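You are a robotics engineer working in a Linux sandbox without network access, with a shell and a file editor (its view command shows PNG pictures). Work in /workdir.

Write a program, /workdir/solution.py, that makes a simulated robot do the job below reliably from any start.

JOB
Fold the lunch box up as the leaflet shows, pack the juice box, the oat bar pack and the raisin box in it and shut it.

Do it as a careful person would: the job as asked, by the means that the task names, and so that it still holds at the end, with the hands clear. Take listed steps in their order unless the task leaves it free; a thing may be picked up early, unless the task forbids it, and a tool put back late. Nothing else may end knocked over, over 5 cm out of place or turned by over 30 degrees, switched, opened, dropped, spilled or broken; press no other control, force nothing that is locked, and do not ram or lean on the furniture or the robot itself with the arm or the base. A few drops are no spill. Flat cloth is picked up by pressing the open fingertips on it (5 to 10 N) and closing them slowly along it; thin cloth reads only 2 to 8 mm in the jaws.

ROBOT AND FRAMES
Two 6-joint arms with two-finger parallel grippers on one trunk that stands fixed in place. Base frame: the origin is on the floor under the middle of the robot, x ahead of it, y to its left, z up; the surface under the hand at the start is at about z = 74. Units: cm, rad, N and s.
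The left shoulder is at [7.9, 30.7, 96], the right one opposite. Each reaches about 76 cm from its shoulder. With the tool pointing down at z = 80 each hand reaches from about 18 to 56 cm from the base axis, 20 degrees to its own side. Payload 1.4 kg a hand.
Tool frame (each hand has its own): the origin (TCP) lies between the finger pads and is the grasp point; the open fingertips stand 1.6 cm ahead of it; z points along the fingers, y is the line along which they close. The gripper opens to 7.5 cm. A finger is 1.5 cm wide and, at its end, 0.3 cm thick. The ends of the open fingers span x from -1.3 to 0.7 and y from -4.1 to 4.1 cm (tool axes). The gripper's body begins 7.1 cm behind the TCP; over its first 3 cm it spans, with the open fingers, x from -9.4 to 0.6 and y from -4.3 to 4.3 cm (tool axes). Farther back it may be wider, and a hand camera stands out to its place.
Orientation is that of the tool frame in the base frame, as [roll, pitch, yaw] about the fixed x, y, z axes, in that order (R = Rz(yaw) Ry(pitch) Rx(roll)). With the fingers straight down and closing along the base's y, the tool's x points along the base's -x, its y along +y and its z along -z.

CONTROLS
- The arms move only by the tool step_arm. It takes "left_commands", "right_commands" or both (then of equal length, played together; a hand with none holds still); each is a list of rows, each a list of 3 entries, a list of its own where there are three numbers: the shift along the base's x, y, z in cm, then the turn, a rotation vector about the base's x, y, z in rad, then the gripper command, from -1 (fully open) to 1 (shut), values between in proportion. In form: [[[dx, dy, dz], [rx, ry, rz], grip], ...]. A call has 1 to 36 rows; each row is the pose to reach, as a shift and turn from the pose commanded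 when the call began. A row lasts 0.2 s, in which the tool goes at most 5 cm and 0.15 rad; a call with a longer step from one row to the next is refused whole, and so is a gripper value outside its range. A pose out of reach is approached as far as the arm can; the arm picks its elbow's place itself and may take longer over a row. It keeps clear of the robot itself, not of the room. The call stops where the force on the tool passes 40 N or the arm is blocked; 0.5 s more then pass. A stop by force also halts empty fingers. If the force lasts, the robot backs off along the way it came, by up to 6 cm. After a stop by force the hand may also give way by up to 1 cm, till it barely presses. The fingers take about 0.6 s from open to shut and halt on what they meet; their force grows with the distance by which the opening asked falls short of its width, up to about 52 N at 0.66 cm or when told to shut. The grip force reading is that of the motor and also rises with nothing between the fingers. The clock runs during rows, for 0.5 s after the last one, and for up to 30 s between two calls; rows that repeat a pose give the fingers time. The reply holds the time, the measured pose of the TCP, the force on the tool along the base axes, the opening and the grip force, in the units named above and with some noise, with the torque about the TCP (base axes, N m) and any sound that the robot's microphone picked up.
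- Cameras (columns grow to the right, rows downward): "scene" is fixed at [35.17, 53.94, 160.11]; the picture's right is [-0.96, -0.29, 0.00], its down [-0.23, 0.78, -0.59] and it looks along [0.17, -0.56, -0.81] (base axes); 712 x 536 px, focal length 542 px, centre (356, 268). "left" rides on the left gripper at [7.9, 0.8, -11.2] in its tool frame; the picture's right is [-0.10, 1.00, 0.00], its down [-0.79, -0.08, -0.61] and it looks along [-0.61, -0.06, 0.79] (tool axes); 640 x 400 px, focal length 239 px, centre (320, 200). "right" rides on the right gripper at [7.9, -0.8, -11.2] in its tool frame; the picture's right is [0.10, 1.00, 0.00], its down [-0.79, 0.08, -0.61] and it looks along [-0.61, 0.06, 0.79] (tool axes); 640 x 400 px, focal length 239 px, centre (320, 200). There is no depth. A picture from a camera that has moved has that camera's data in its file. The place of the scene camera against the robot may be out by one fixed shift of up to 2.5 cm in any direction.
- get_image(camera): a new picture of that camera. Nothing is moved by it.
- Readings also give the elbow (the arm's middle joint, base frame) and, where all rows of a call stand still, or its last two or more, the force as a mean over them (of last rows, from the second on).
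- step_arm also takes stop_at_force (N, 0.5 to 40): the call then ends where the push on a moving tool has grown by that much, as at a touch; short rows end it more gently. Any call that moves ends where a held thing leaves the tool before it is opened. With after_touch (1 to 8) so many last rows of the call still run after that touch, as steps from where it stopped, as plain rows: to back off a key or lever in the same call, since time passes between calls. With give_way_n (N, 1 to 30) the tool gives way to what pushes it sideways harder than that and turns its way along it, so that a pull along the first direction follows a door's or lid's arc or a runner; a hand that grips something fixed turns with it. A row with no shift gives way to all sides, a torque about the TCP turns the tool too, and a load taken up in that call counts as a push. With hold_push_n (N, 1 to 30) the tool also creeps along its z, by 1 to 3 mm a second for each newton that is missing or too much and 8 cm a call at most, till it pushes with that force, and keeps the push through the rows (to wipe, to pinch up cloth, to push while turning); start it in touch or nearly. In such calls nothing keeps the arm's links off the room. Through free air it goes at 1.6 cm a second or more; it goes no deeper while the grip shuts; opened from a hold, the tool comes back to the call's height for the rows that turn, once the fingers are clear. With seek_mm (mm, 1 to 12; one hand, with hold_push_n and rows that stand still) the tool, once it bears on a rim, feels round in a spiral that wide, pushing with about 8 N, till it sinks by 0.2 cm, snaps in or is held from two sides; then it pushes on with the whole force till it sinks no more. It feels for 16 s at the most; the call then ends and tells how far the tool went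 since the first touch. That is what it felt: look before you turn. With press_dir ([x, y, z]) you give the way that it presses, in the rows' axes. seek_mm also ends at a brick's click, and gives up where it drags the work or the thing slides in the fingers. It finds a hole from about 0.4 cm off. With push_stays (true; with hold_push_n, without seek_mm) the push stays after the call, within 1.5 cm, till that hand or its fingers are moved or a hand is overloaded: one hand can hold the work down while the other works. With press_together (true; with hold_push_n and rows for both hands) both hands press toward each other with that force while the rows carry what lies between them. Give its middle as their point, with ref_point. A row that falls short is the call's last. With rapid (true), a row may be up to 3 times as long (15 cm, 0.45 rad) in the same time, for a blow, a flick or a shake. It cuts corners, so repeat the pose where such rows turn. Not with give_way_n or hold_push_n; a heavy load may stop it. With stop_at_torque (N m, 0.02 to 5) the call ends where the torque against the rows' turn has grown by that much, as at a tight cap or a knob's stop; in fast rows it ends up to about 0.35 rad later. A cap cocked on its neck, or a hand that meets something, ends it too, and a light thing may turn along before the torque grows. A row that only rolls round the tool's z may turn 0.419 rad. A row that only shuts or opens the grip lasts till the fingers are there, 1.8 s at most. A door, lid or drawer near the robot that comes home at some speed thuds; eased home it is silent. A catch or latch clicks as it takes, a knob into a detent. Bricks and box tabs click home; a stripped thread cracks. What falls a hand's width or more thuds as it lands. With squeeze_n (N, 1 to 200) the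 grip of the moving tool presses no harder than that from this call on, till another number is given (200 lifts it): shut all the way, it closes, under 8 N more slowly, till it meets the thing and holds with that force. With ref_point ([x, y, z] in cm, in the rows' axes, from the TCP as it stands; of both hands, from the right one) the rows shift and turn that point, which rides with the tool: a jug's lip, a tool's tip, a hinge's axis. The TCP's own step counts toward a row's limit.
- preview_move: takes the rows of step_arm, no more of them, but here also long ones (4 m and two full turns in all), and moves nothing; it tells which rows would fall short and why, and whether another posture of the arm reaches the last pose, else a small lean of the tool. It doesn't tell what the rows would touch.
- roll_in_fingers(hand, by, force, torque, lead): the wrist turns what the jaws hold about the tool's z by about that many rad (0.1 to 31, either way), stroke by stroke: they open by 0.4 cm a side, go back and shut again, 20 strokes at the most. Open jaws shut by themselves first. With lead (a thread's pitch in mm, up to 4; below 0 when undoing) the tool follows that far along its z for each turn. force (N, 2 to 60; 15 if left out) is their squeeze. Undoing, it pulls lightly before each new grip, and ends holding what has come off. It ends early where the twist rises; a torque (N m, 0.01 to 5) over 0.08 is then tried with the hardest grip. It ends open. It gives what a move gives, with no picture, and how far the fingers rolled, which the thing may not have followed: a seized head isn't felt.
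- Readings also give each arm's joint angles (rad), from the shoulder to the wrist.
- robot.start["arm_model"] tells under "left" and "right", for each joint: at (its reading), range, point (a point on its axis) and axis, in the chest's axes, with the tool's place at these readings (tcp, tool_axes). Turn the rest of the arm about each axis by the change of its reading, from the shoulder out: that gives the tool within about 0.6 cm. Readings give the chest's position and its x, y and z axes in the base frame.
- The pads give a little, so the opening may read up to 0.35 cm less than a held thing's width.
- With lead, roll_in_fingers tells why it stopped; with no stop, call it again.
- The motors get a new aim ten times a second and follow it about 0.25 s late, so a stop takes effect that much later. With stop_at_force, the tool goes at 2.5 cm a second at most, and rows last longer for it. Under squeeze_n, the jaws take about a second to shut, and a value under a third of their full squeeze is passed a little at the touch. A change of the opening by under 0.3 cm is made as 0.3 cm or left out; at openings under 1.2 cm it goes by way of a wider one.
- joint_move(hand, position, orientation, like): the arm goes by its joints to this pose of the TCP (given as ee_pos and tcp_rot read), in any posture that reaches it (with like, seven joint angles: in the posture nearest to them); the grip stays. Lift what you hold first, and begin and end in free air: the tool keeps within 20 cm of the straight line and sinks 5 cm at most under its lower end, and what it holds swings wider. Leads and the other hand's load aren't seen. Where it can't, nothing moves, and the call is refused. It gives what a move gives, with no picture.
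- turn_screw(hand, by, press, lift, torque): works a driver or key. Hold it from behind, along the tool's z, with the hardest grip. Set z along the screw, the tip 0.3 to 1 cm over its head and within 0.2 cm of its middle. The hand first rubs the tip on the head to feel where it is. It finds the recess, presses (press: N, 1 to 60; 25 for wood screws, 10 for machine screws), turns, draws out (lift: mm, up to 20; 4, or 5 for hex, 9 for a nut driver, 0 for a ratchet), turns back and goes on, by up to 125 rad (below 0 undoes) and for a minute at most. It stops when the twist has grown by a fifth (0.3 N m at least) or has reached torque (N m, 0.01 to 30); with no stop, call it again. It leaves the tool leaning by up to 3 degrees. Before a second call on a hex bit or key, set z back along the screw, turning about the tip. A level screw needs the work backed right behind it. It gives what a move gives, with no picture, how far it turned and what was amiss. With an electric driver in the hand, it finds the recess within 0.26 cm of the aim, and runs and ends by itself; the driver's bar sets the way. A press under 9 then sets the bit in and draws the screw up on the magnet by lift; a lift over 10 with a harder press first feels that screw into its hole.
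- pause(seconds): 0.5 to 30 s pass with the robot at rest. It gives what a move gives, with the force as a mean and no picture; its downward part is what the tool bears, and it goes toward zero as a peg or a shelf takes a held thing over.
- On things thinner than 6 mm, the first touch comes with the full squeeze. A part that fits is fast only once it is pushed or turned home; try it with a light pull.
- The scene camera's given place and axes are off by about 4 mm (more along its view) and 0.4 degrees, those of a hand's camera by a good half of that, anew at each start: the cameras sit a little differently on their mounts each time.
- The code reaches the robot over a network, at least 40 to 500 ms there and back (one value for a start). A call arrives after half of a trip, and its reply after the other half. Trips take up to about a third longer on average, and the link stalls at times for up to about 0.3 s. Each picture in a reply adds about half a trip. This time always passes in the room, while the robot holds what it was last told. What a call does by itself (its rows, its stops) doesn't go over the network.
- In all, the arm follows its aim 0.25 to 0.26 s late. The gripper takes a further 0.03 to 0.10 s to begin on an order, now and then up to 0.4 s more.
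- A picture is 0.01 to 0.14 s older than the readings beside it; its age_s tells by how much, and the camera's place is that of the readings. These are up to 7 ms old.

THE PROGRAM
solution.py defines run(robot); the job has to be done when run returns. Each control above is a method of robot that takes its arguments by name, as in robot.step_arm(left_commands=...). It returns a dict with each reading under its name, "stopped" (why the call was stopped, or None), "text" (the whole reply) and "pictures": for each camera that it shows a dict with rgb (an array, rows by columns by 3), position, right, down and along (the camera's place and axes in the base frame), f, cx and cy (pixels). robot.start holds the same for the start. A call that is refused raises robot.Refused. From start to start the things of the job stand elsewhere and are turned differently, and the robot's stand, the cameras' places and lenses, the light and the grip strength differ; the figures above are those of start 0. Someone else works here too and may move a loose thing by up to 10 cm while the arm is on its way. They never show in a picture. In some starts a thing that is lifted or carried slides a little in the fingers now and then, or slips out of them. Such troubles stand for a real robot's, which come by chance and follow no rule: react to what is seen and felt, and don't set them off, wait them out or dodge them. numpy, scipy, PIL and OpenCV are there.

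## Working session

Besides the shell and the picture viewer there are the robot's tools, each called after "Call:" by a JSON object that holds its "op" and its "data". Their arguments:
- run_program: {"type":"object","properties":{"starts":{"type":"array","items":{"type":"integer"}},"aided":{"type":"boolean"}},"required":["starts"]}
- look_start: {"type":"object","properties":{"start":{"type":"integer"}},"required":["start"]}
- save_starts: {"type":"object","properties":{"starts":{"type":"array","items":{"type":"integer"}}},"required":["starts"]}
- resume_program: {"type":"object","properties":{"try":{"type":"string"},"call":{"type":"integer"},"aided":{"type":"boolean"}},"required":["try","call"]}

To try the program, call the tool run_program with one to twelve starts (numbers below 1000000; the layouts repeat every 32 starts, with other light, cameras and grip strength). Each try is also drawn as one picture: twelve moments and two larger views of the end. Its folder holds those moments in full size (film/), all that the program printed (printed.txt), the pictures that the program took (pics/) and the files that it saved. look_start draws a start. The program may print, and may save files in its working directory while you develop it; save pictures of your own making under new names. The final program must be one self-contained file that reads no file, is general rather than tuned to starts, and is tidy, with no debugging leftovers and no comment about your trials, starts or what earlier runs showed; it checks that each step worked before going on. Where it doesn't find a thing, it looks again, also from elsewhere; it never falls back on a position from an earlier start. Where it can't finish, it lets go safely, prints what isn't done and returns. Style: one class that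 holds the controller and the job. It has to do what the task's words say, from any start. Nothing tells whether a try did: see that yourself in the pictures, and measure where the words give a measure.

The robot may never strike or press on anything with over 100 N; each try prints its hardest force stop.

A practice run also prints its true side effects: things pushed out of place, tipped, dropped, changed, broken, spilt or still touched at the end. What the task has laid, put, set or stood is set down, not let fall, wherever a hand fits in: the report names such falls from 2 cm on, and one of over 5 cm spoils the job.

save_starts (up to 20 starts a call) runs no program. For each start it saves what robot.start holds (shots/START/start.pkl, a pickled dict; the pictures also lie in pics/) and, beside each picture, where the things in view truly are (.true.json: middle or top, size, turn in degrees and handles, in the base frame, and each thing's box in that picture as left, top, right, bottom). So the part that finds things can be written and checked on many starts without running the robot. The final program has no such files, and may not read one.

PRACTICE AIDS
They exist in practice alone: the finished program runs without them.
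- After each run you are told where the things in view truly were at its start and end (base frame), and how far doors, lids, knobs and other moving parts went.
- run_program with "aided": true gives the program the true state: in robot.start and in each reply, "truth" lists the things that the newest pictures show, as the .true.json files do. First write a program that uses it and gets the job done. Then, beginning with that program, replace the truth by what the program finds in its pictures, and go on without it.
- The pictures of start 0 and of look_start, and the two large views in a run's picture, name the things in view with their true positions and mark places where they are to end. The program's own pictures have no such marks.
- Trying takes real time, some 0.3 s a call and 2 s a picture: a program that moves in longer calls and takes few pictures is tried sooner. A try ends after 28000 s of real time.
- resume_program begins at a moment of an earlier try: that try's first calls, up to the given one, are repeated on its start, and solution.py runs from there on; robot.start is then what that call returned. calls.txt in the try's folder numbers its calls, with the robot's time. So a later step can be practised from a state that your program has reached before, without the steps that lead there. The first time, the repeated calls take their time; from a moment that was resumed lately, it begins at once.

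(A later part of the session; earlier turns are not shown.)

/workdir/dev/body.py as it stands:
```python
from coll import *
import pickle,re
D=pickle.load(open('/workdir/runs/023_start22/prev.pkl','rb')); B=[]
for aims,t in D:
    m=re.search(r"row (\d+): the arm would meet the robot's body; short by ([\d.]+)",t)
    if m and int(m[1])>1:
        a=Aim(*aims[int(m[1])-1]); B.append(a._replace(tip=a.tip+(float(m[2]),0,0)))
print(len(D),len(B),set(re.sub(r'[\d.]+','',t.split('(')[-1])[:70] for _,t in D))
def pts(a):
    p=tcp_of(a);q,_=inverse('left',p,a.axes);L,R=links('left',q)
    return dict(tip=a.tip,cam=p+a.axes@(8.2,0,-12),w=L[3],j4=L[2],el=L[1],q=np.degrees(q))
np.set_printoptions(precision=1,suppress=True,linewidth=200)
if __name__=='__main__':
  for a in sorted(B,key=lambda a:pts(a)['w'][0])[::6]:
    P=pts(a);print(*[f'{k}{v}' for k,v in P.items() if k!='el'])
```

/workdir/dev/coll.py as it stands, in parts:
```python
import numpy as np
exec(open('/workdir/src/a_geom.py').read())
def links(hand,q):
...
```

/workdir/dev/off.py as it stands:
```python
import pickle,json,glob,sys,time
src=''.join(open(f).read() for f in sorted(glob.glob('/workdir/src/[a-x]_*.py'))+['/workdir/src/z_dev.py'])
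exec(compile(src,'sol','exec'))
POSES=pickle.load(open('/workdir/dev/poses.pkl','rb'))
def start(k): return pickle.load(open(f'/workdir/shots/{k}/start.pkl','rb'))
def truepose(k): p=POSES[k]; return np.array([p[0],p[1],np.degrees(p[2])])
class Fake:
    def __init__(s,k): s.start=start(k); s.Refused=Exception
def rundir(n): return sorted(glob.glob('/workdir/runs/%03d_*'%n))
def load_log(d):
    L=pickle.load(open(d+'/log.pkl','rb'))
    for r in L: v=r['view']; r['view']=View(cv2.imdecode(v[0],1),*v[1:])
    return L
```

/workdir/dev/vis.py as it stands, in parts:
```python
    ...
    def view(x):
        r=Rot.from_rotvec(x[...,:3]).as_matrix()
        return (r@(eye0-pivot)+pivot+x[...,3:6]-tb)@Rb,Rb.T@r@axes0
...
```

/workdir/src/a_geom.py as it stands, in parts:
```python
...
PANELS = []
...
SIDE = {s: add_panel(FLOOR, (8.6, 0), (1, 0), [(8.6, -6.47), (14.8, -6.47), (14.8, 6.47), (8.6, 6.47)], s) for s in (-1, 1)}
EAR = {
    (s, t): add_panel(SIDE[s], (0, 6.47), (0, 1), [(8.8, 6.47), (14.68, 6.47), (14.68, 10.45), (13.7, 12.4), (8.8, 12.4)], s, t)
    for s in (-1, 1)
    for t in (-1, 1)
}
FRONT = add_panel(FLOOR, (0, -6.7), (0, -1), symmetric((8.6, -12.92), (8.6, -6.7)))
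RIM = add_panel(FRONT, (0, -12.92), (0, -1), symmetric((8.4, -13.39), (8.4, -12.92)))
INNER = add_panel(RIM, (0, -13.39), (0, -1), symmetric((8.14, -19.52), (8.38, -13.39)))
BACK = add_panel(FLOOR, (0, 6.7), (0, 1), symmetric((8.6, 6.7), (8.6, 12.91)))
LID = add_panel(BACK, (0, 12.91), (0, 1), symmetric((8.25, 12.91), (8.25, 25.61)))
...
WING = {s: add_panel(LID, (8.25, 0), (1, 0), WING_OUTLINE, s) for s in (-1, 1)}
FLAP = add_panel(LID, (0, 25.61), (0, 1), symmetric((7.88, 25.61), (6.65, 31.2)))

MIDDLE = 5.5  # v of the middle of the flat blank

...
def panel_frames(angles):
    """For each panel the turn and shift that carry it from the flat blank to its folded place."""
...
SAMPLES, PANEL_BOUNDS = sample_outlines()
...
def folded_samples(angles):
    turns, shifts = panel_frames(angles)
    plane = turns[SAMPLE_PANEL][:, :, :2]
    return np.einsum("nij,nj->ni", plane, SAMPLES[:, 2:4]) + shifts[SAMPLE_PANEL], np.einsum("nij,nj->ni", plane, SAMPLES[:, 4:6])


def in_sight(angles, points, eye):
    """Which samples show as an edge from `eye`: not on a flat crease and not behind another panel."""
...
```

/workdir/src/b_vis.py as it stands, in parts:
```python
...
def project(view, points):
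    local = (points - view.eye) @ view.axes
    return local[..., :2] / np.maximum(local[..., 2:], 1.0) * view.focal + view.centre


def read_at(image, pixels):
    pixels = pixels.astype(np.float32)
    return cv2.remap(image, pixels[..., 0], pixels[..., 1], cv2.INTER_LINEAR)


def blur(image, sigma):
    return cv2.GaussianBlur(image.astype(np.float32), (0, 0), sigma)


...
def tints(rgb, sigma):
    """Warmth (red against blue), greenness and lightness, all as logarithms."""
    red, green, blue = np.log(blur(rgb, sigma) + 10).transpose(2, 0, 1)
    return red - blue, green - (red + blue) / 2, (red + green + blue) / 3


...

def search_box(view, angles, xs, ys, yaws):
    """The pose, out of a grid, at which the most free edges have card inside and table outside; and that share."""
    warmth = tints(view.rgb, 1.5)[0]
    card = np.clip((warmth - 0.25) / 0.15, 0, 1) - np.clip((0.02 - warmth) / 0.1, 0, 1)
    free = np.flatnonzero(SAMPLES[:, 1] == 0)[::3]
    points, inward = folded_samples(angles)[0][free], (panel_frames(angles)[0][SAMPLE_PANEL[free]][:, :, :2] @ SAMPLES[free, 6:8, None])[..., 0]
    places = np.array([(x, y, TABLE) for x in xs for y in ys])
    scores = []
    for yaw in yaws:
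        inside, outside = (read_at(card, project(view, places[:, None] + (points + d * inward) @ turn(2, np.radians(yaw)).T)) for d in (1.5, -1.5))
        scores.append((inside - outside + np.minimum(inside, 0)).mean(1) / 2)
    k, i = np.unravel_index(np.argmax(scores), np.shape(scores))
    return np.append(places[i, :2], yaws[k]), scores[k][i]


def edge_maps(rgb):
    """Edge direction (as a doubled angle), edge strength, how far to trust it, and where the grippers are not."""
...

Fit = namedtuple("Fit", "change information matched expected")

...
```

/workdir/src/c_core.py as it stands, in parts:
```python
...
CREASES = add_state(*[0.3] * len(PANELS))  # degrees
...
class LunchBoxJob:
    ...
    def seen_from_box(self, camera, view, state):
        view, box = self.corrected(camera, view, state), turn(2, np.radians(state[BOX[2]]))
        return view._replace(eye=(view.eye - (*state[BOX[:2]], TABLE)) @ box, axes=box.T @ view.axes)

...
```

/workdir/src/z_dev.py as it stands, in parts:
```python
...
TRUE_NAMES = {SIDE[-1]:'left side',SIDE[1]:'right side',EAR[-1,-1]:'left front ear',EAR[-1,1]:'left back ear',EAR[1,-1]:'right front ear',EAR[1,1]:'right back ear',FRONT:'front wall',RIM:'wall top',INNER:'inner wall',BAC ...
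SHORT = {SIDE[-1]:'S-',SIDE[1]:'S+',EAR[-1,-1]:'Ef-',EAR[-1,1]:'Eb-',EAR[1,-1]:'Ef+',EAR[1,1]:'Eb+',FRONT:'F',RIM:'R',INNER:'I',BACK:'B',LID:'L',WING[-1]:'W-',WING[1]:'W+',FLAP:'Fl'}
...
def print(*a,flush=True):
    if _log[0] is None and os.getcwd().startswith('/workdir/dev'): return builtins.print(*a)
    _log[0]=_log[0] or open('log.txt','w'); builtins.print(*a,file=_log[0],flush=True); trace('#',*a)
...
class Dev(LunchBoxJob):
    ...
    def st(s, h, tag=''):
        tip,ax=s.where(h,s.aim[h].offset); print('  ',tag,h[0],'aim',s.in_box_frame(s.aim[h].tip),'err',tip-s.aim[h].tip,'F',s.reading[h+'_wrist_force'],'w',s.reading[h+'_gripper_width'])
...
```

```bash
cd /workdir/runs; grep -n -i -B1 -A0 "robot's body" 090_start19/trace.txt | cut -c1-420 | head -12; echo; grep -n -i -B2 "robot's body" 090_start28/trace.txt | cut -c1-420 | head -14; head -30 090_start28/log.txt | cut -c1-220
```

```text
244-right_elbow: [16.79, -17.8, 118.21]
245:right hand out of reach, approached as far as the arm can: row 2 (row 2: the arm would meet the robot's body; short by 0.6 cm and 0.017 rad)
--
248-chest axes: [[1.0, 0.0, 0.0001], [0.0, 1.0, 0.0], [-0.0001, 0.0, 1.0]]
249:#    ! 184 {'right ': "row 2 (row 2: the arm would meet the robot's body; short by 0.6 cm and 0.017 rad)"}
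--
267-right_elbow: [16.79, -17.8, 118.21]
268:right hand out of reach, approached as far as the arm can: row 1 (row 1: the arm would meet the robot's body; short by 1.8 cm and 0.052 rad)
--
271-chest axes: [[1.0, 0.0, 0.0001], [0.0, 1.0, 0.0], [-0.0001, 0.0, 1.0]]
272:#    ! 185 {'right ': "row 1 (row 1: the arm would meet the robot's body; short by 1.8 cm and 0.052 rad)"}
--

71-right_joint angles: [0.55, 0.225, 0.0, 2.429, 0.607, 1.285, -1.97]
72-right_elbow: [12.7, -25.88, 121.7]
73:right hand out of reach, approached as far as the arm can: row 5 (row 5: the arm would meet the robot's body; short by 0.7 cm and 0.0 rad)
--
75-chest position: [0.0, -0.02, 95.99]
76-chest axes: [[1.0, 0.0, 0.0], [0.0, 1.0, 0.0], [0.0, 0.0, 1.0]]
77:#    ! 54 {'right ': "row 5 (row 5: the arm would meet the robot's body; short by 0.7 cm and 0.0 rad)"}
--
108-right_joint angles: [0.552, 0.22, 0.0, 2.431, 0.613, 1.279, -1.965]
109-right_elbow: [12.6, -25.91, 121.8]
110:right hand out of reach, approached as far as the arm can: row 5 (row 5: the arm would meet the robot's body; short by 1.0 cm and 0.0 rad)
--
112-chest position: [0.0, -0.02, 95.99]
113-chest axes: [[1.0, 0.0, 0.0], [0.0, 1.0, 0.0], [0.0, 0.0, 1.0]]
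== 0 finding the blank call 0 t 0 real 0 cpu 1
 look 2 s 99/154 box [41.5  3.2 22. ] (41.7 1.2 22.0 t0) 
 look 4 l 197/226 box [41.8  1.7 21.9] (41.7 1.2 22.0 t0) 
 look 6 l 180/189 box [41.6  1.5 22. ] (41.7 1.2 22.0 t0) 
 look 8 l 172/191 box [41.5  1.4 21.9] (41.7 1.2 22.0 t0) 
 look 10 l 127/136 box [41.5  1.3 22. ] (41.7 1.2 22.0 t0) 
 look 15 r 207/216 box [41.6  1.1 22. ] (41.7 1.2 22.0 t0) 
 look 17 r 146/160 box [41.6  1.1 22. ] (41.7 1.2 22.0 t0) 
 look 19 r 182/208 box [41.7  1.1 22.1] (41.7 1.2 22.0 t0) 
 look 21 r 187/230 box [41.7  1.1 22.1] (41.7 1.2 22.0 t0) 
 look 25 s 95/154 box [41.7  1.1 22. ] (41.7 1.2 22.0 t0) 
 edge 16.5 end -52.0 foot [89. 89. 89. 65. 63. 61. 58. 57. 86. 80.] {'j': (array([ 38., -19., 115.]), np.float64(0.2)), 'o': (array([ 26., -17., 140.]), np.float64(0.2)), 'r': (array([ 53., -24., 115.]), np.float64(0.2))
== 1 making room call 25 t 63 real 84 cpu 13
 sight 27 r [ 52.8 -24.4 115.7] miss 0.20 (53.1 -23.9 75.0 yaw 116.0 t0)
 sight 29 r [ 52.6 -24.6 116.2] miss 0.19 (53.1 -23.9 75.0 yaw 116.0 t0)
 sight 37 r [ 29.7 -30.1  89.7] miss 0.18 (30.1 -29.6 75.0 yaw 89.0 t0)
 sight 39 j [ 38.  -18.4 115.6] miss 0.17 (38.1 -18.2 75.6 yaw 116.0 t1)
 sight 41 j [ 37.8 -18.6 116.8] miss 0.13 (38.1 -18.2 75.6 yaw 116.0 t1)
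 sight 49 j [ 37.6 -30.3  89.5] miss 0.20 (37.9 -29.7 75.5 yaw 89.0 t0)
 sight 51 o [ 25.9 -17.  -35.1] miss 0.23 (26.0 -17.0 74.9 yaw -35.0 t0)
 sight 53 o [ 25.3 -17.1 144.7] miss 0.17 (26.0 -17.0 74.9 yaw -35.0 t0)
   ! 54 {'right ': "row 5 (row 5: the arm would meet the robot's body; short by 0.7 cm and 0.0 rad)"}
put_aside: right hand out of reach, approached as far as the arm can
 look 59 l 219/239 box [41.5  1.2 21.7] (41.6 1.1 22.0 t0) 
 look 62 r 221/236 box [41.5  1.1 21.8] (41.6 1.1 22.0 t0) 
 sight 65 o [ 25.8 -17.  -35.2] miss 0.23 (26.0 -17.0 74.9 yaw -35.0 t0)
 sight 67 o [ 25.2 -17.  144.7] miss 0.16 (26.0 -17.0 74.9 yaw -35.0 t0)
   ! 68 {'right ': "row 5 (row 5: the arm would meet the robot's body; short by 1.0 cm and 0.0 rad)"}
put_aside: right hand out of reach, approached as far as the arm can
 look 73 l 224/243 box [41.5  1.1 21.8] (41.6 1.1 22.0 t0) 
```

```bash
cd /workdir/runs; cat 090_start22/log.txt | cut -c1-170 | head -120
```

```text
== 0 finding the blank call 0 t 0 real 0 cpu 1
 look 2 s 159/183 box [37.1 12.6 13.1] (38.9 14.1 13.0 t0) 
 look 4 l 215/232 box [39.  13.8 13.2] (38.9 14.1 13.0 t0) 
 look 6 l 178/194 box [38.9 14.  13.2] (38.9 14.1 13.0 t0) 
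 look 8 l 156/175 box [38.9 14.  13.2] (38.9 14.1 13.0 t0) 
 look 10 l 172/185 box [38.9 14.  13.2] (38.9 14.1 13.0 t0) 
 look 15 r 169/195 box [39.  14.  13.2] (38.9 14.1 13.0 t0) 
 look 17 r 153/165 box [39.1 14.  13.2] (38.9 14.1 13.0 t0) 
 look 19 r 184/203 box [39.2 13.9 13.2] (38.9 14.1 13.0 t0) 
 look 21 r 195/222 box [39.2 13.9 13.1] (38.9 14.1 13.0 t0) 
 look 25 s 158/181 box [39.2 13.9 13.3] (38.9 14.1 13.0 t0) 
 edge 17.5 end -51.0 foot [89. 89. 86. 74. 61. 63. 64. 64. 66. 89.] {'o': (array([ 37., -25., 240.]), np.float64(0.3)), 'r': (array([ 23., -17.,  37.]), np.float64(0.3)),
== 1 making room call 25 t 59 real 82 cpu 12
 sight 27 o [ 35.9 -24.4  57.2] miss 0.55 (36.4 -24.3 74.9 yaw -127.0 t0)
 sight 29 o [ 36.2 -24.5  54. ] miss 0.25 (36.4 -24.3 74.9 yaw -127.0 t0)
 sight 37 o [ 29.8 -30.2  89.9] miss 0.30 (30.1 -29.9 74.9 yaw -90.0 t0)
 sight 39 j [ 52.1 -18.8 145.5] miss 0.21 (52.2 -18.5 75.5 yaw -35.0 t0)
 sight 41 j [ 52.  -18.9 145.2] miss 0.23 (52.2 -18.5 75.5 yaw -35.0 t0)
 sight 49 j [ 37.5 -29.9  90. ] miss 0.24 (37.9 -29.6 75.5 yaw 89.0 t0)
 sight 51 r [ 22.8 -17.2  36.8] miss 0.25 (22.9 -16.9 75.0 yaw 37.0 t0)
 sight 53 r [ 22.5 -17.3  38.6] miss 0.20 (22.9 -16.9 75.0 yaw 37.0 t0)
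 sight 61 r [ 45.6 -29.6  90.5] miss 0.24 (46.0 -29.3 75.0 yaw 90.0 t0)
== 2 the far side call 61 t 152 real 210 cpu 15
 look 64 l 173/187 box [39.1 14.  13.3] (38.9 14.1 13.0 t0) 
 look 70 l 109/111 box [38.5 15.6 -9.7] (38.3 15.6 -10.0 t0) 
 look 71 r 247/275 box [38.4 15.7 -9.7] (38.3 15.6 -10.0 t0) 
 look 74 l 104/113 box [38.4 15.7 -9.8] (38.3 15.6 -10.0 t0) 
 look 80 l 109/112 box [ 38.   16.  -12.9] (37.7 16.0 -13.0 t0) 
 look 81 r 242/271 box [ 37.8  16.  -12.9] (37.7 16.0 -13.0 t0) 
 look 84 r 146/165 box [ 37.8  16.1 -13. ] (37.7 16.0 -13.0 t0) 
 look 89 l 139/155 box [ 37.8  16.1 -13. ] (37.8 16.0 -13.0 t0) 
 look 99 l 132/160 box [ 37.8  16.1 -12.8] (37.8 16.0 -13.0 t0) S+=33
 look 105 l 117/142 box [ 37.7  16.1 -13. ] (37.8 16.0 -13.0 t0) S+=85(88) Ef+=-6(-8)
== 3 the near side call 108 t 283 real 429 cpu 31
 look 110 r 164/209 box [ 37.7  16.  -12.9] (37.8 16.0 -13.0 t0) Eb+=-8
 look 115 l 133/149 box [ 37.8  16.1 -13. ] (37.8 16.1 -13.0 t0) 
   ! 121 {'stopped': 'stopped in row 3 (left hand): the force on the tool passed its limit at 40 N (the readings are from after the stop); 
fold_up: stopped in row 3 (left hand): the force on the tool passed its limit at 40 N (the readings are from after the stop); the commanded pose is now the measured one
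 look 127 l 262/278 box [ 38.   16.2 -13. ] (37.9 16.1 -13.0 t0) S-=-0(4) S+=87
 look 130 r 209/235 box [ 38.   16.2 -12.9] (37.9 16.1 -13.0 t0) S-=1(4)
 look 133 r 170/212 box [ 38.   16.3 -12.8] (37.9 16.1 -13.0 t0) 
 look 138 l 132/158 box [ 38.   16.2 -12.8] (38.1 16.5 -13.0 t0) 
 look 148 l 163/192 box [ 38.2  16.2 -12.8] (38.2 16.5 -13.0 t0) S-=32
 look 154 l 144/152 box [ 38.2  16.4 -12.6] (38.2 16.5 -13.0 t0) S-=92(90) Ef-=-17 Eb-=-10(-16)
== 4 an ear call 157 t 431 real 631 cpu 48
 look 159 r 219/269 box [ 38.2  16.4 -12.5] (38.2 16.5 -13.0 t0) Eb-=-10(-16)
 look 164 l 170/226 box [ 38.3  16.6 -12.3] (38.7 17.3 -12.0 t0) Eb-=-14(-16)
 look 169 l 142/160 box [ 38.5  16.9 -11.9] (38.8 17.3 -13.0 t0) Ef+=92(90)
== 5 an ear call 172 t 479 real 763 cpu 58
 look 174 r 177/198 box [ 38.5  17.  -12.1] (38.7 17.3 -13.0 t0) 
 look 179 l 127/192 BAD [ 38.5  17.  -12.1] (38.7 17.3 -13.0 t0) 
 look 180 r 111/148 box [ 38.5  16.9 -12. ] (38.7 17.3 -13.0 t0) 
 look 185 l 165/195 box [ 38.6  17.2 -12.2] (38.7 17.3 -12.0 t0) 
== 6 an ear call 188 t 531 real 895 cpu 67
 look 190 r 195/255 box [ 38.6  17.2 -12.3] (38.7 17.3 -12.0 t0) 
 look 195 l 112/139 box [ 38.6  17.2 -12.2] (38.7 17.3 -12.0 t0) 
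 look 200 l 234/271 box [ 38.4  17.2 -11.9] (38.5 17.4 -12.0 t0) Ef-=90(89)
== 7 an ear call 203 t 576 real 1019 cpu 75
 look 205 r 168/199 box [ 38.3  17.3 -11.8] (38.5 17.4 -12.0 t0) 
 look 210 l 133/156 box [ 38.4  17.3 -11.9] (38.5 17.4 -12.0 t0) 
 look 215 l 303/329 box [ 38.7  17.5 -13.4] (39.0 17.3 -14.0 t0) 
== 8 the front wall call 218 t 623 real 1117 cpu 81
 look 220 l 83/87 box [ 38.8  17.5 -13.8] (39.0 17.3 -14.0 t0) 
 look 226 l 182/206 box [38.9  7.9 -2.5] (39.0 7.9 -2.0 t0) Ef+=92(88)
 look 227 r 217/271 box [39.   7.8 -2.5] (39.0 7.9 -2.0 t0) Ef+=92(88)
 look 230 l 106/116 box [39.   7.8 -2.5] (39.0 7.9 -2.0 t0) Ef+=92(88)
 look 236 l 167/181 box [38.9  6.5 -0.8] (38.9 6.6 -1.0 t0) Ef+=92(88)
 look 237 r 223/274 box [38.9  6.5 -0.8] (38.9 6.6 -1.0 t0) Ef+=92(88)
 look 240 l 217/262 box [38.9  6.4 -0.8] (38.9 6.6 -1.0 t0) 
 look 245 r 91/153 box [38.8  6.4 -0.8] (39.0 6.5 -1.0 t0) Ef+=91(88)
 look 255 r 106/163 box [38.9  6.2 -0.4] (38.9 6.6 -1.0 t0) Ef+=91(88) R=4(1) I=10(1)
   ! 256 {'stopped': 'stopped in row 13 (right hand): the force on the tool passed its limit at 40 N (the readings are from after the stop)
fold_front: stopped in row 13 (right hand): the force on the tool passed its limit at 40 N (the readings are from after the stop); the commanded pose is now the measured 
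 look 262 l 287/321 box [39.   6.4 -0.7] (39.0 6.5 -1.0 t0) Ef-=88 Ef+=90 F=-1 I=2
 look 265 r 238/288 box [39.   6.4 -0.5] (39.0 6.5 -1.0 t0) 
 look 268 l 256/274 box [39.   6.4 -0.5] (39.0 6.5 -1.0 t0) 
 look 273 r 98/156 box [39.   6.3 -0.6] (39.0 6.5 -1.0 t0) 
 look 283 r 135/177 box [39.   6.3 -0.2] (39.0 6.5 0.0 t0) F=0 I=17(21)
   ! 301 {'heard': 'click, click'}
 look 303 r 192/213 box [40.3  7.1 -0.3] (40.0 7.1 -1.0 t0) 
== 9 the far wing call 303 t 831 real 1520 cpu 112
 look 305 r 152/257 box [40.5  7.3 -0.3] (40.0 7.1 -1.0 t0) 
 look 309 r 236/268 box [36.  -0.1 -9.1] (36.0 0.3 -9.0 t0) 
 look 311 r 91/102 box [36.1  0.1 -9.4] (36.0 0.3 -9.0 t0) 
 look 316 l 117/131 box [36.1  0.2 -9.4] (36.1 0.4 -9.0 t0) 
 look 326 l 120/133 box [36.3  0.3 -8.7] (36.2 0.4 -9.0 t0) W+=29
 look 332 l 183/237 box [36.4  0.4 -8.6] (36.2 0.4 -9.0 t0) W+=95
== 10 the near wing call 335 t 919 real 1691 cpu 121
 look 337 r 92/95 box [36.3  0.5 -8.6] (36.2 0.4 -9.0 t0) 
 look 342 l 73/76 box [36.3  0.4 -8.6] (36.3 0.5 -9.0 t0) 
 look 352 l 73/76 box [36.4  0.5 -9.6] (36.4 0.6 -10.0 t0) 
 look 358 l 98/108 box [36.3  0.6 -9.5] (36.4 0.6 -10.0 t0) W-=94
== 11 the flap call 361 t 988 real 1850 cpu 128
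 look 363 r 166/189 box [36.4  0.7 -9.5] (36.4 0.7 -10.0 t0) 
 look 368 l 129/139 box [36.4  0.7 -9.6] (36.5 0.8 -10.0 t0) 
 look 378 l 113/130 box [36.4  0.7 -9.6] (36.5 0.8 -10.0 t0) Fl=29
 look 384 l 137/162 box [36.5  0.9 -9.4] (36.5 0.8 -10.0 t0) Fl=68
== 12 the back wall call 387 t 1053 real 1996 cpu 136
 look 389 r 238/273 box [36.4  0.8 -9.5] (36.5 0.9 -10.0 t0) 
 look 393 r 242/280 box [38.8 -0.3 -0.1] (38.8 0.0 0.0 t0) R=90(86) I=90(94)
 look 395 r 273/311 box [38.8 -0.3 -0.2] (38.8 0.0 0.0 t0) R=90(86) I=90(94)
 look 399 l 187/207 box [38.8 -0.4 -0.1] (38.8 -0.5 0.0 t0) R=90(85) I=90(96)
 look 403 l 223/294 box [38.8 -0.4  0. ] (38.9 -0.4 0.0 t0) R=90(85) I=90(96) L=1 W-=94(89)
 look 409 r 194/241 box [38.8 -0.4  0. ] (38.9 -0.4 0.0 t0) R=90(83) I=90(96) L=5(9) W-=94(89)
== 13 packing the juice box call 410 t 1145 real 2236 cpu 144
 sight 412 j [ 38.1 -29.8  89.6] miss 0.16 (37.9 -29.6 75.5 yaw 89.0 t0)
 sight 414 j [ 37.9 -29.8  90. ] miss 0.13 (37.9 -29.6 75.5 yaw 89.0 t0)
stow: the juice box is not in the jaws
 look 421 l 355/402 box [38.8 -0.5 -0. ] (38.9 -0.4 0.0 t0) Ef+=94 R=89(83) I=91(96) W-=88 W+=97 Fl=71(69)
 look 424 r 298/349 box [38.8 -0.5 -0.1] (38.9 -0.4 0.0 t0) Ef-=88 Ef+=95(90) R=89(83) I=91(96)
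 sight 427 j [ 39.5 -39.1  90.1] miss 0.17 (39.4 -38.9 75.5 yaw 89.0 t0)
 sight 429 j [ 39.5 -39.3  89.2] miss 0.17 (39.4 -38.9 75.5 yaw 89.0 t0)
 sight 431 j [ 39.3 -39.2  89.7] miss 0.12 (39.4 -38.9 75.5 yaw 89.0 t0)
 look 435 r 164/224 box [38.8 -0.5 -0.1] (38.9 -0.4 0.0 t0) Ef+=95(90) R=89(83) I=91(96)
 sight 439 j [43.   0.2 90.3] miss 0.37 (42.9 -1.0 75.7 yaw 90.0 t0)
== 14 packing the oat bar pack call 439 t 1224 real 2347 cpu 151
 sight 441 o [ 30.3 -30.1  89.3] miss 0.21 (30.1 -29.9 74.9 yaw -90.0 t0)
 sight 443 o [ 30.1 -30.   89.8] miss 0.17 (30.1 -29.9 74.9 yaw -90.0 t0)
 look 447 r 148/201 box [38.9 -0.5 -0. ] (38.9 -0.4 0.0 t0) Ef+=95(90) R=89(83) I=91(96)
 sight 451 o [38.2 -2.7  1.3] miss 3.97 (39.1 -0.6 75.1 yaw -90.0 t0)
```

```bash
cd /workdir/runs; sed -n 225,275p 090_start19/trace.txt | grep -v "^chest\|torque\|left_" | cut -c1-220; echo ....; sed -n 55,80p 090_start28/trace.txt | grep -v "^chest\|torque\|left_" | cut -c1-200; grep -l "robot's body" */printed.txt */trace.txt 2>/dev/null | head -30
```

```text
#  look 181 r 237/258 box [ 37.   16.1 -18. ] (37.4 15.7 -18.0 t0) 
182 530 press r 3 aim [ -5.  -17.    1.7] push [0. 0. 0.] err [-0.1 -0.   0.1] F [-0.2, 0.3, 1.5] w 0.0
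183 531 press r 2 aim [ -5.  -17.    0.2] push [0. 0. 0.] err [-0.1  0.1  0. ] F [0.4, -0.9, 1.0] w 0.0
time: 532.2
right_ee_pos: [26.3, 1.94, 76.26]
right_tcp_rot: [2.932, -0.084, 2.518]
right_wrist_force: [1.1, 2.3, 4.8]
right_gripper_width: 0.0
right_grasp_force: 40.2
right_joint angles: [0.843, 0.571, 0.0, 2.084, 0.284, 1.468, 1.485]
right_elbow: [16.79, -17.8, 118.21]
right hand out of reach, approached as far as the arm can: row 2 (row 2: the arm would meet the robot's body; short by 0.6 cm and 0.017 rad)
right joints allow a turn about the tool's z of: [0.524, 0.0]
#    ! 184 {'right ': "row 2 (row 2: the arm would meet the robot's body; short by 0.6 cm and 0.017 rad)"}
184 532 press r 3 aim [ -5.1 -17.5  -0.2] push [0. 0. 0.] err [0. 0. 0.] F [1.1, 2.3, 4.8] w 0.0
time: 533.3
right_ee_pos: [26.21, 2.0, 76.25]
right_tcp_rot: [2.932, -0.084, 2.52]
right_wrist_force: [0.5, 0.4, 7.2]
right_gripper_width: 0.0
right_grasp_force: 40.0
right_joint angles: [0.846, 0.572, 0.0, 2.084, 0.284, 1.468, 1.485]
right_elbow: [16.79, -17.8, 118.21]
right hand out of reach, approached as far as the arm can: row 1 (row 1: the arm would meet the robot's body; short by 1.8 cm and 0.052 rad)
right joints allow a turn about the tool's z of: [0.524, 0.0]
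#    ! 185 {'right ': "row 1 (row 1: the arm would meet the robot's body; short by 1.8 cm and 0.052 rad)"}
185 533 press r 2 aim [ -5.2 -17.5  -0.2] push [0. 0. 0.] err [0. 0. 0.] F [0.5, 0.4, 7.2] w 0.0
time: 534.4
....
#  sight 53 o [ 25.3 -17.1 144.7] miss 0.17 (26.0 -17.0 74.9 yaw -35.0 t0)
time: 143.0
right_ee_pos: [25.56, -17.08, 78.37]
right_tcp_rot: [3.14, 0.309, -0.639]
right_wrist_force: [1.3, -0.7, 0.8]
right_gripper_width: 7.5
right_grasp_force: 0.0
right_joint angles: [0.55, 0.225, 0.0, 2.429, 0.607, 1.285, -1.97]
right_elbow: [12.7, -25.88, 121.7]
right hand out of reach, approached as far as the arm can: row 5 (row 5: the arm would meet the robot's body; short by 0.7 cm and 0.0 rad)
right joints allow a turn about the tool's z of: [4.189, 0.0]
#    ! 54 {'right ': "row 5 (row 5: the arm would meet the robot's body; short by 0.7 cm and 0.0 rad)"}
54 143 pick r 7 aim [-22.  -10.7   2.5] push [0. 0. 0.] err [0. 0. 0.] F [1.3, -0.7, 0.8] w 7.5
# put_aside: right hand out of reach, approached as far as the arm can
55 144 retreat l 2 aim [ 0.8 43.8 20. ] push [0. 0. 0.] err [-0.  -0.1  0. ] F [0.8, 0.4, 1.0] w 7.5
022_start22/printed.txt
023_start22/printed.txt
090_start19/trace.txt
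090_start28/trace.txt
```

```bash
cd /workdir; grep -l "clear_of_trunk\|preview_move" dev/*.py | head -20; ls dev | head -150 | tr '\n' ' '
```

```text
dev/f5.py
all.py arms.py body.py body2.py cal.pkl coll.py e1.py e2.py e3.py e4.py e5.py f1.py f2.py f3.py f4.py f5.py f6.py f7.py f8.py g1.py geo0.py kin.py leaflet.pkl lib0.py o1.txt o2.txt off.py opt.py opt2.py packs.pkl poses.pkl scenes0.png scenes1.png scenes2.png scenes3.png showfit.py span.py stiff.py t1.py t10.py t11.py t12.py t13.py t14.py t15.py t16.py t17.py t18.py t19.py t2.py t20.py t21.py t22.py t23.py t24.py t25.py t26.py t27.py t3.py t4.py t5.py t6.py t7.py t8.py top.py v.png vis.py 
```

```bash
cd /workdir; cat dev/f5.py | head -40; head -c 1500 runs/023_start22/printed.txt; echo; cat dev/body2.py | head -30
```

```text
def run(robot):
    j=Dev(robot); out=[]; rng=np.random.default_rng(0)
    while len(out)<300:
        c=np.array([rng.uniform(30,46),rng.uniform(-5,25),TABLE]); A={}
        for h in HANDS:
            tip=c+(rng.uniform(-9,9),SIGN[h]*rng.uniform(-3,6),rng.choice([0,3,9])); o=bearing(tip-shoulder(h))
            A[h]=Aim(tip,tool_axes(o+rng.uniform(-110,110),o+rng.uniform(-60,60),rng.choice([0,15,32])))
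        path={h:[A[h]._replace(tip=A[h].tip+(0,SIGN[h]*d,0)) for d in np.arange(12,-3,-.5)] for h in HANDS}
        ok=[all(j.can_reach(h,path[h][k]) for h in HANDS) for k in range(30)]
        if sum(ok)<20: continue
        path={h:[a for a,o in zip(p,ok) if o] for h,p in path.items()}
        rows={h+'_commands':[[(tcp_of(a)-j.sent[h][0]).tolist(),rotvec_of(a.axes@j.sent[h][1].T).tolist(),1.] for a in p] for h,p in path.items()}
        try: r=robot.preview_move(**rows)
        except robot.Refused as e: continue
        out.append(({h:[tuple(a) for a in p] for h,p in path.items()},r['text']))
    pickle.dump(out,open('prev.pkl','wb'))
left hand would fall short: row 17, 18, 19, 20, 21, 22, 23, 24 (row 17: the arm would meet the robot's body; short by 0.5 cm and 0.0 rad; no clear posture reaches the last pose from here)
left hand would fall short: row 15, 16, 17, 18, 19, 20, 21, 22, 23, 24, 25, 26, 27 (row 15: the arm would meet the robot's body; short by 0.8 cm and 0.0 rad; no clear posture reaches the last pose from here)
left hand would fall short: row 19, 20, 21, 22, 23, 24, 25, 26, 27 (row 19: the arm would meet the robot's body; short by 0.4 cm and 0.0 rad; no clear posture reaches the last pose from here)

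from body import *
from scipy.optimize import differential_evolution
def boxd(p,lo,hi): return np.linalg.norm(np.maximum(0,np.maximum(lo-p,p-hi)),axis=-1)
T=np.array([[8.2,0,-12],[-4.4,0,-16.6],[-4.4,0,-8],[0,0,0]])
P=np.array([tcp_of(a)+T@a.axes.T for a in B])
def f(x,full=False):
    lo,hi=np.array([-20,-x[0],x[1]]),np.array([x[8],x[0],x[2]])
    d=boxd(P,lo,hi)
    c=[d[:,0]-x[3],d[:,1]-x[4],d[:,2]-x[5],np.hypot(P[:,1,0]-6,P[:,1,1]-30)-x[6],d[:,3]-x[7],np.linalg.norm(P[:,0]-(6,30,x[10]),axis=1)-x[9]]
    m=np.min(c,0)
    return (m,np.argmin(c,0)) if full else np.abs(m).mean()
r=differential_evolution(f,[(35,55),(70,90),(76,95),(1,9),(3,13),(3,13),(10,22),(1,9),(10,17),(5,14),(84,98)],seed=1,maxiter=400);print(r.x,r.fun)
m,w=f(r.x,True);print(np.percentile(m,[0,5,25,50,75,95,100]),np.bincount(w))
for i in np.r_[np.argsort(-m)[:8],np.argsort(m)[:4]]: print(m[i].round(1),w[i],*[f'{k}{v}' for k,v in pts(B[i]).items() if k!='el'])
```

```bash
cd /workdir/dev; cat showfit.py; grep -n "look" ../runs/090_start9/log.txt | sed -n '/R=/p' | head -12 | cut -c1-200; grep -n "S-=38" ../runs/090_start30/log.txt | cut -c1-200
```

```text
from off import *
# showfit run n... : draws the logged fits
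d=rundir(int(sys.argv[1]))[int(os.environ.get('K',0))] if sys.argv[1].isdigit() else '/workdir/runs/'+sys.argv[1]
L=[r for r in load_log(d) if str(r['n']) in sys.argv[2:]]
ims=[]
for r in L:
    im=r['view'].rgb[...,::-1].copy()
    if r['dbg']:
        for p,m,e in zip(*r['dbg']): cv2.circle(im,(int(p[0]*4),int(p[1]*4)),5,(0,255,0) if m else (0,0,255) if e else (255,255,0),-1,cv2.LINE_AA,2)
    cv2.putText(im,'%d %s'%(r['n'],r['camera']),(4,16),0,.55,(0,255,255),1,cv2.LINE_AA)
    ims.append(cv2.resize(im,(640,400)))
if len(ims)>1 and len(ims)%2: ims.append(ims[0]*0)
cv2.imwrite('v.png',np.vstack([np.hstack(ims[i:i+2]) for i in range(0,len(ims),2)]))
63: look 229 r 138/201 box [38.5  6.3 -2.4] (38.6 6.6 -3.0 t0) R=5(0) I=11(0)
65: look 255 l 266/312 box [40.   6.9 -1.3] (40.0 7.0 -1.0 t0) S-=75 S+=88 F=43 R=17 I=58
66: look 258 r 197/253 box [40.1  6.8 -1. ] (40.0 7.0 -1.0 t0) F=53(0) R=15(0) I=50(0)
69: look 266 r 189/246 box [40.1  6.9 -1. ] (40.0 7.0 -1.0 t0) F=54(0) R=15(0) I=49(0)
72: look 274 r 203/257 box [40.1  6.8 -1. ] (40.0 7.0 -1.0 t0) F=54(0) R=15(0) I=49(0)
44: look 146 l 61/80 box [ 32.7  15.1 -12.5] (33.2 15.4 -12.0 t0) S-=38(0) S+=81(87)
```

```bash
cd /workdir/dev; python3 showfit.py 090_start22 255 283 && cp v.png v1.png; python3 showfit.py 090_start9 229 258; cp v.png v2.png;  python3 -c "
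import cv2,numpy as np
cv2.imwrite('v.png',np.vstack([cv2.imread('v1.png'),cv2.imread('v2.png')]))"
```

```text
(no output)
```

View /workdir/dev/v.png

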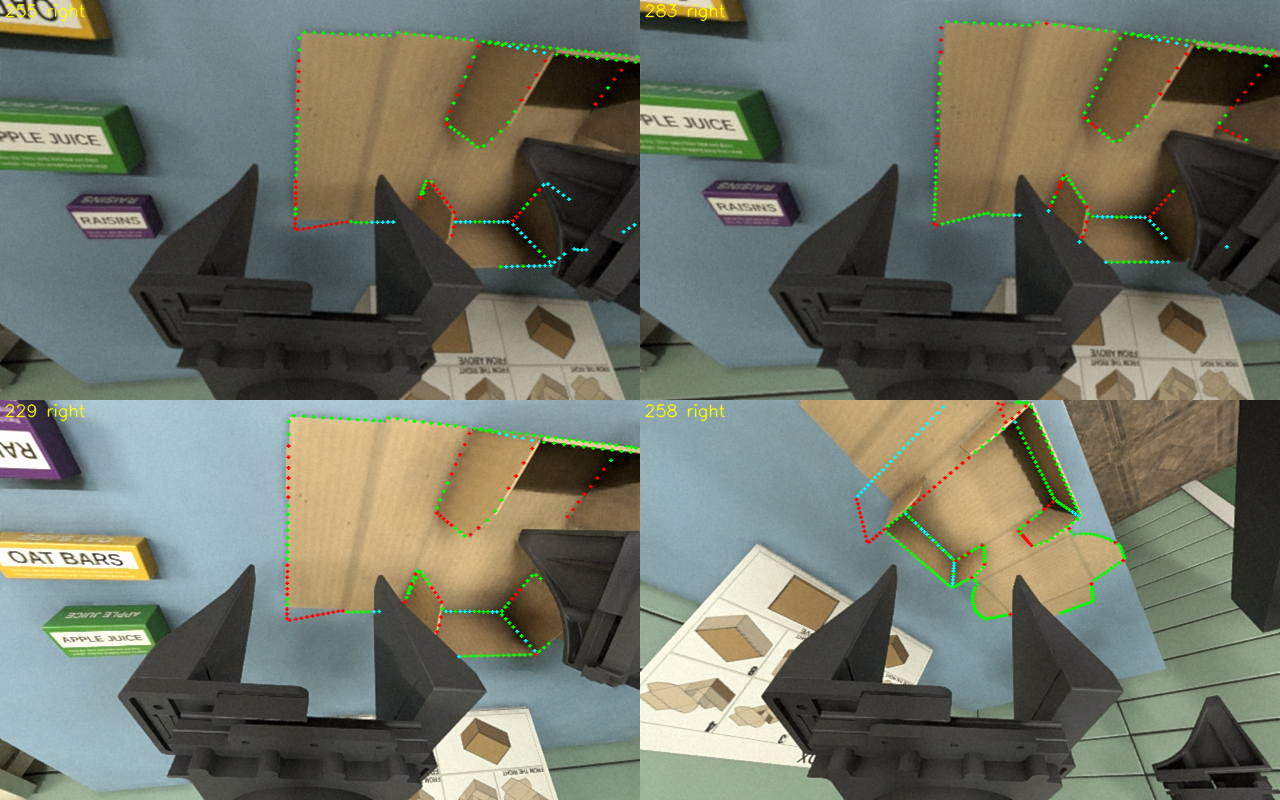

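```bash
cd /workdir; python3 - <<'E'
import re
p='src/b_vis.py'; s=open(p).read()
s=s.replace('''def search_box(view, angles, xs, ys, yaws):
    """The pose, out of a grid, at which the most free edges have card inside and table outside; and that share."""
    warmth = tints(view.rgb, 1.5)[0]
    card = np.clip((warmth - 0.25) / 0.15, 0, 1) - np.clip((0.02 - warmth) / 0.1, 0, 1)
''','''def card_map(rgb):
    """1 where a picture shows card, -1 where it shows the table and 0 in doubt."""
    warmth = tints(rgb, 1.5)[0]
    return np.clip((warmth - 0.25) / 0.15, 0, 1) - np.clip((0.02 - warmth) / 0.1, 0, 1)


def search_box(view, angles, xs, ys, yaws):
    """The pose, out of a grid, at which the most free edges have card inside and table outside; and that share."""
    card = card_map(view.rgb)
''')
s=s.replace('''Fit = namedtuple(''','''def search_creases(view, angles, panels):
    """The angles, with the creases of `panels` changed wherever that explains a picture from `view` (box frame) clearly better."""
    direction, _, trust, clear = edge_maps(view.rgb)
    edges, card = blur(direction * trust[..., None], 2) * 1.5, card_map(view.rgb) * clear

    def merit(angles):
        points, along = folded_samples(angles)
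        shown = in_sight(angles, points, view.eye)
        pixels = project(view, points[shown])
        along = project(view, points[shown] + 0.3 * along[shown]) - pixels
        doubled = np.c_[along[:, 1] ** 2 - along[:, 0] ** 2, -2 * along[:, 0] * along[:, 1]] / ((along**2).sum(1, keepdims=True) + 0.1)
        matches = (read_at(edges, pixels[None])[0] * doubled).sum(1) - 0.3 * read_at(clear, pixels[None])[0] * (SAMPLES[shown, 1] == 0)
        covered = np.zeros(card.shape, np.uint8)
        for panel, axes, shift in zip(PANELS, *panel_frames(angles)):
            cv2.fillConvexPoly(covered, np.int32(project(view, panel.outline @ axes[:, :2].T + shift) * 8), 1, shift=3)
        return matches.sum() + card[covered > 0].sum() * (np.linalg.norm(view.eye) / view.focal) ** 2 * AREA

    for group, stances in STANCES.items():
        if group[0] in panels:
            options = np.tile(angles, (len(stances), 1))
            options[:, group] = stances
            best = max(options, key=merit)
            if merit(best) > merit(angles) + GAIN:
                angles = best
    return angles

AREA, GAIN = 1.0, 4

Fit = namedtuple(''')
open(p,'w').write(s)
p='src/a_geom.py'; s=open(p).read()
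s=s.replace('''MIDDLE = 5.5''','''# The angles at which creases may come to rest, in groups that are searched together.
SWEEP = [(angle,) for angle in range(0, 111, 6)]
CURLS = (0, 0), (1, 10), (1, 20), (5, 35), (12, 50), (18, 70), (25, 90), (30, 115), (90, 90)
STANCES = {
    **{(side,): SWEEP for side in SIDE.values()},
    (FRONT, RIM, INNER): [(front, *curl) for front in range(0, 91, 10) for curl in CURLS],
    (BACK, LID): list(product(range(0, 91, 9), (-2, 8, 20, 35, 50, 65, 78, 90))),
    **{(panel,): SWEEP for panel in (*WING.values(), FLAP)},
    **{(ear,): [(-15,), (-8,)] + SWEEP for ear in EAR.values()},
}

MIDDLE = 5.5''')
open(p,'w').write(s)
E
cat > dev/t30.py <<'E'
import off
from off import *
import sys
G=off.__dict__
G['AREA']=float(sys.argv[1]); G['GAIN']=float(sys.argv[2])
j=LunchBoxJob(Fake(0)); bad=fix=miss=tot=0; t0=time.time()
for d in sorted(glob.glob('/workdir/runs/090_*')):
    for r in load_log(d)[10:]:
        if r['camera']=='scene': continue
        T={i:r['truth'][n]['now'] for i,n in TRUE_NAMES.items() if n in r['truth']}
        j.camera_in_tool=r['cit']; st=r['after']; est=st[CREASES]
        wrong=[i for i in T if abs(T[i]-est[i])>9.5]
        if not wrong and r['n']%5: continue
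        v=j.seen_from_box(r['camera'],r['view'],st)
        new=search_creases(v,est,range(20)); tot+=1
        ch=[i for i in SHORT if abs(new[i]-est[i])>7 or i in wrong]
        if ch: print(d[-7:],r['n'],r['camera'][0],' '.join('%s %.0f>%.0f(%s)'%(SHORT[i],est[i],new[i],round(T[i]) if i in T else '?') for i in ch))
print(tot,time.time()-t0)
E
cd dev; python3 t30.py 1.0 4
```

```text
_start1 110 l F -0>40(0)
_start1 315 l Eb+ 90>36(91)
_start1 325 l Eb+ 90>78(91)
_start1 340 r S- 91>48(90) Ef- 90>-15(90) Eb- 93>0(92)
_start1 350 l Ef- 90>102(90)
_start1 365 r B 41>90(41)
start19 70 l S- -0>12(0) S+ 0>30(?)
start19 135 l Eb+ -10>66(-10) R -0>90(0) I -0>90(0)
start19 140 r F -0>10(0) R -0>90(0) I -0>90(0)
start19 155 l R -0>90(0) I -0>90(0)
start19 210 r F 1>10(0) R -0>90(0) I -0>90(0)
start22 105 l Eb+ -10>18(-8) R -0>90(0) I -0>90(0)
start22 110 r F -0>10(0) R -0>90(0) I -0>90(0)
start22 115 l Fl 0>108(?)
start22 130 r R 0>90(0) I 0>90(0)
start22 205 r B 0>90(?) L -0>50(0) W+ 0>18(?)
start22 245 r B 1>90(0) L -1>50(0)
start22 255 r B 1>36(0)
start22 435 r Eb+ 88>-15(90)
start30 85 l W- -0>36(0)
start30 105 r S- -0>60(0)
start30 110 l F -0>40(0)
start30 146 l S- 38>0(0) F -0>70(0)
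start30 152 l S- 39>39(0) W- -0>36(0)
start30 155 r S- 40>0(0) R -0>90(0) I -0>90(0)
start30 158 r S- 39>0(0)
start30 166 l S- 39>39(0)
start30 169 r S- 41>0(0) R -1>90(0) I -1>90(0)
start30 172 r S- 41>0(0)
start30 180 l S- 41>41(0)
start30 183 r S- 41>0(0) R -1>90(0) I -1>90(0)
start30 186 r S- 41>0(0)
_start9 210 l F 0>90(0) R -0>90(0) I -0>90(0)
_start9 229 r I 11>11(0) B 0>36(0) W+ 0>90(?)
_start9 255 l F 43>0(?) R 17>0(?) I 58>0(?)
_start9 258 r F 53>0(0) R 15>0(0) I 50>0(0)
_start9 266 r F 54>0(0) R 15>0(0) I 49>0(0) Fl 0>108(0)
_start9 274 r F 54>0(0) R 15>0(0) I 49>0(0)
71 204.04747533798218
```

```bash
cd /workdir; python3 - <<'E'
p='src/b_vis.py'; s=open(p).read()
a=s.index('        points, along = folded_samples(angles)\n        shown'); b=s.index('        covered = np.zeros')
s=s[:a]+'''        points, along = folded_samples(angles)
        shown = in_sight(angles, points, view.eye) & (SAMPLES[:, 1] == 0)
        pixels = project(view, points[shown])
        along = project(view, points[shown] + 0.3 * along[shown]) - pixels
        doubled = np.c_[along[:, 1] ** 2 - along[:, 0] ** 2, -2 * along[:, 0] * along[:, 1]] / ((along**2).sum(1, keepdims=True) + 0.1)
        matches = (read_at(edges, pixels[None])[0] * doubled).sum(1) - 0.3 * read_at(clear, pixels[None])[0]
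        matches /= (cdist(pixels, pixels) < 3).sum(1)  # edges that coincide count once
'''+s[b:]
open(p,'w').write(s)
E
cat > dev/t30.py <<'E'
import off
from off import *
import sys
G=off.__dict__
G['AREA']=float(sys.argv[1]); G['GAIN']=float(sys.argv[2])
j=LunchBoxJob(Fake(0)); bad=fix=miss=tot=0; t0=time.time()
for d in sorted(glob.glob('/workdir/runs/090_*')):
    for r in load_log(d)[10:]:
        if r['camera']=='scene': continue
        T={i:r['truth'][n]['now'] for i,n in TRUE_NAMES.items() if n in r['truth']}
        j.camera_in_tool=r['cit']; st=r['after']; est=st[CREASES]
        wrong=[i for i in T if abs(T[i]-est[i])>8.5]
        if not wrong and r['n']%5: continue
        v=j.seen_from_box(r['camera'],r['view'],st)
        new=search_creases(v,est,range(20)); tot+=1
        ch=[i for i in SHORT if abs(new[i]-est[i])>7 or i in wrong]
        if ch: print(d[-7:],r['n'],r['camera'][0],' '.join('%s %.0f>%.0f(%s)'%(SHORT[i],est[i],new[i],round(T[i]) if i in T else '?') for i in ch))
print(tot,time.time()-t0)
E
cd dev; (python3 t30.py 1.0 3 > o1.txt &  python3 t30.py 0.4 3 > o2.txt; wait); cat o1.txt; echo; cat o2.txt
```

```text
_start1 250 r S- 90>0(90) Ef- 90>108(90) Eb- 93>48(92) R 90>18(89) I 90>70(90)
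_start1 315 l Eb+ 90>36(91)
_start1 325 l Eb+ 90>36(91)
_start1 340 r S- 91>0(90) Ef- 90>108(90) Eb- 93>42(92) R 90>0(86) I 90>0(93)
_start1 350 l S- 91>0(89)
_start1 365 r B 41>90(41)
_start1 395 r R 90>0(84) I 90>0(95)
start19 70 l S- -0>12(0) S+ 0>30(?)
start19 135 l Eb+ -10>18(-10) R -0>90(0) I -0>90(0)
start19 140 r F -0>10(0) R -0>90(0) I -0>90(0)
start19 155 l R -0>90(0) I -0>90(0)
start19 210 r R -0>90(0) I -0>90(0)
start22 105 l Eb+ -10>18(-8)
start22 110 r F -0>10(0)
start22 130 r R 0>90(0) I 0>90(0)
start22 205 r B 0>90(?) L -0>50(0) W+ 0>18(?)
start22 245 r B 1>90(0) L -1>50(0)
start22 255 r I 10>10(1)
start22 305 r R 90>0(89) I 90>0(90)
start22 395 r R 90>0(86) I 90>0(94)
start22 435 r Eb+ 88>-15(90) B 43>9(41) L 6>20(9) W+ 96>108(95)
start22 465 r Ef+ 95>84(90) F 89>80(90) R 89>30(83) I 91>115(96)
start30 146 l S- 38>0(0) F -0>70(0)
start30 152 l S- 39>39(0)
start30 155 r S- 40>0(0) R -0>90(0) I -0>90(0)
start30 158 r S- 39>0(0)
start30 166 l S- 39>39(0)
start30 169 r S- 41>0(0) R -1>90(0) I -1>90(0)
start30 172 r S- 41>0(0)
start30 180 l S- 41>41(0)
start30 183 r S- 41>0(0) R -1>90(0) I -1>90(0)
start30 186 r S- 41>0(0) Eb- -2>6(0)
_start9 210 l F 0>90(0) R -0>90(0) I -0>90(0)
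_start9 229 r I 11>11(0)
_start9 255 l F 43>0(?) R 17>0(?) I 58>0(?)
_start9 258 r F 53>0(0) R 15>0(0) I 50>0(0)
_start9 266 r F 54>0(0) R 15>0(0) I 49>0(0)
_start9 274 r F 54>0(0) R 15>0(0) I 49>0(0)
71 274.0221436023712

_start1 250 r R 90>18(89) I 90>70(90)
_start1 315 l Eb+ 90>36(91)
_start1 325 l Eb+ 90>36(91)
_start1 340 r R 90>0(86) I 90>0(93)
_start1 365 r B 41>90(41)
_start1 395 r R 90>0(84) I 90>0(95)
start19 70 l S- -0>12(0) S+ 0>30(?)
start19 135 l Eb+ -10>18(-10) R -0>90(0) I -0>90(0)
start19 155 l R -0>90(0) I -0>90(0)
start19 210 r F 1>10(0) R -0>90(0) I -0>90(0)
start22 105 l Eb+ -10>18(-8) R -0>90(0) I -0>90(0)
start22 110 r F -0>10(0)
start22 130 r R 0>90(0) I 0>90(0)
start22 205 r B 0>90(?) L -0>50(0) W+ 0>18(?)
start22 255 r I 10>10(1)
start22 305 r R 90>0(89) I 90>0(90)
start22 395 r R 90>0(86) I 90>0(94)
start22 435 r Eb+ 88>-15(90) B 43>9(41) L 6>-2(9)
start22 465 r Ef+ 95>84(90) F 89>80(90) R 89>30(83) I 91>115(96)
start30 146 l S- 38>0(0) F -0>70(0)
start30 152 l S- 39>39(0)
start30 155 r S- 40>0(0) R -0>90(0) I -0>90(0)
start30 158 r S- 39>0(0)
start30 166 l S- 39>39(0)
start30 169 r S- 41>0(0) R -1>90(0) I -1>90(0)
start30 172 r S- 41>0(0) Eb- -1>6(0)
start30 180 l S- 41>0(0)
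start30 183 r S- 41>0(0) R -1>90(0) I -1>90(0)
start30 186 r S- 41>0(0) Eb- -2>6(0)
_start9 210 l F 0>90(0) R -0>90(0) I -0>90(0)
_start9 229 r I 11>11(0)
_start9 255 l F 43>0(?) R 17>0(?) I 58>0(?)
_start9 258 r F 53>0(0) R 15>0(0) I 50>0(0)
_start9 266 r F 54>0(0) R 15>0(0) I 49>0(0)
_start9 274 r F 54>0(0) R 15>0(0) I 49>0(0)
71 272.96493268013
```

```bash
cd /workdir/dev; cat > t31.py <<'E'
from off import *
ims=[]
for d,n in (('start19',135),('start22',205),('start1',365),('start22',305)):
    r=[r for r in load_log('/workdir/runs/090_'+d) if r['n']==n][0]
    im=r['view'].rgb[...,::-1].copy(); c=card_map(r['view'].rgb)*edge_maps(r['view'].rgb)[3]
    for p,m,e in zip(*r['dbg']): cv2.circle(im,(int(p[0]*4),int(p[1]*4)),5,(0,255,0) if m else (0,0,255) if e else (255,255,0),-1,cv2.LINE_AA,2)
    ims.append(np.vstack([im,np.dstack([np.uint8(127+127*c)]*3)]))
cv2.imwrite('v.png',cv2.resize(np.hstack(ims),None,fx=.62,fy=.62,interpolation=cv2.INTER_AREA))
E
python3 t31.py
```

```text
(no output)
```

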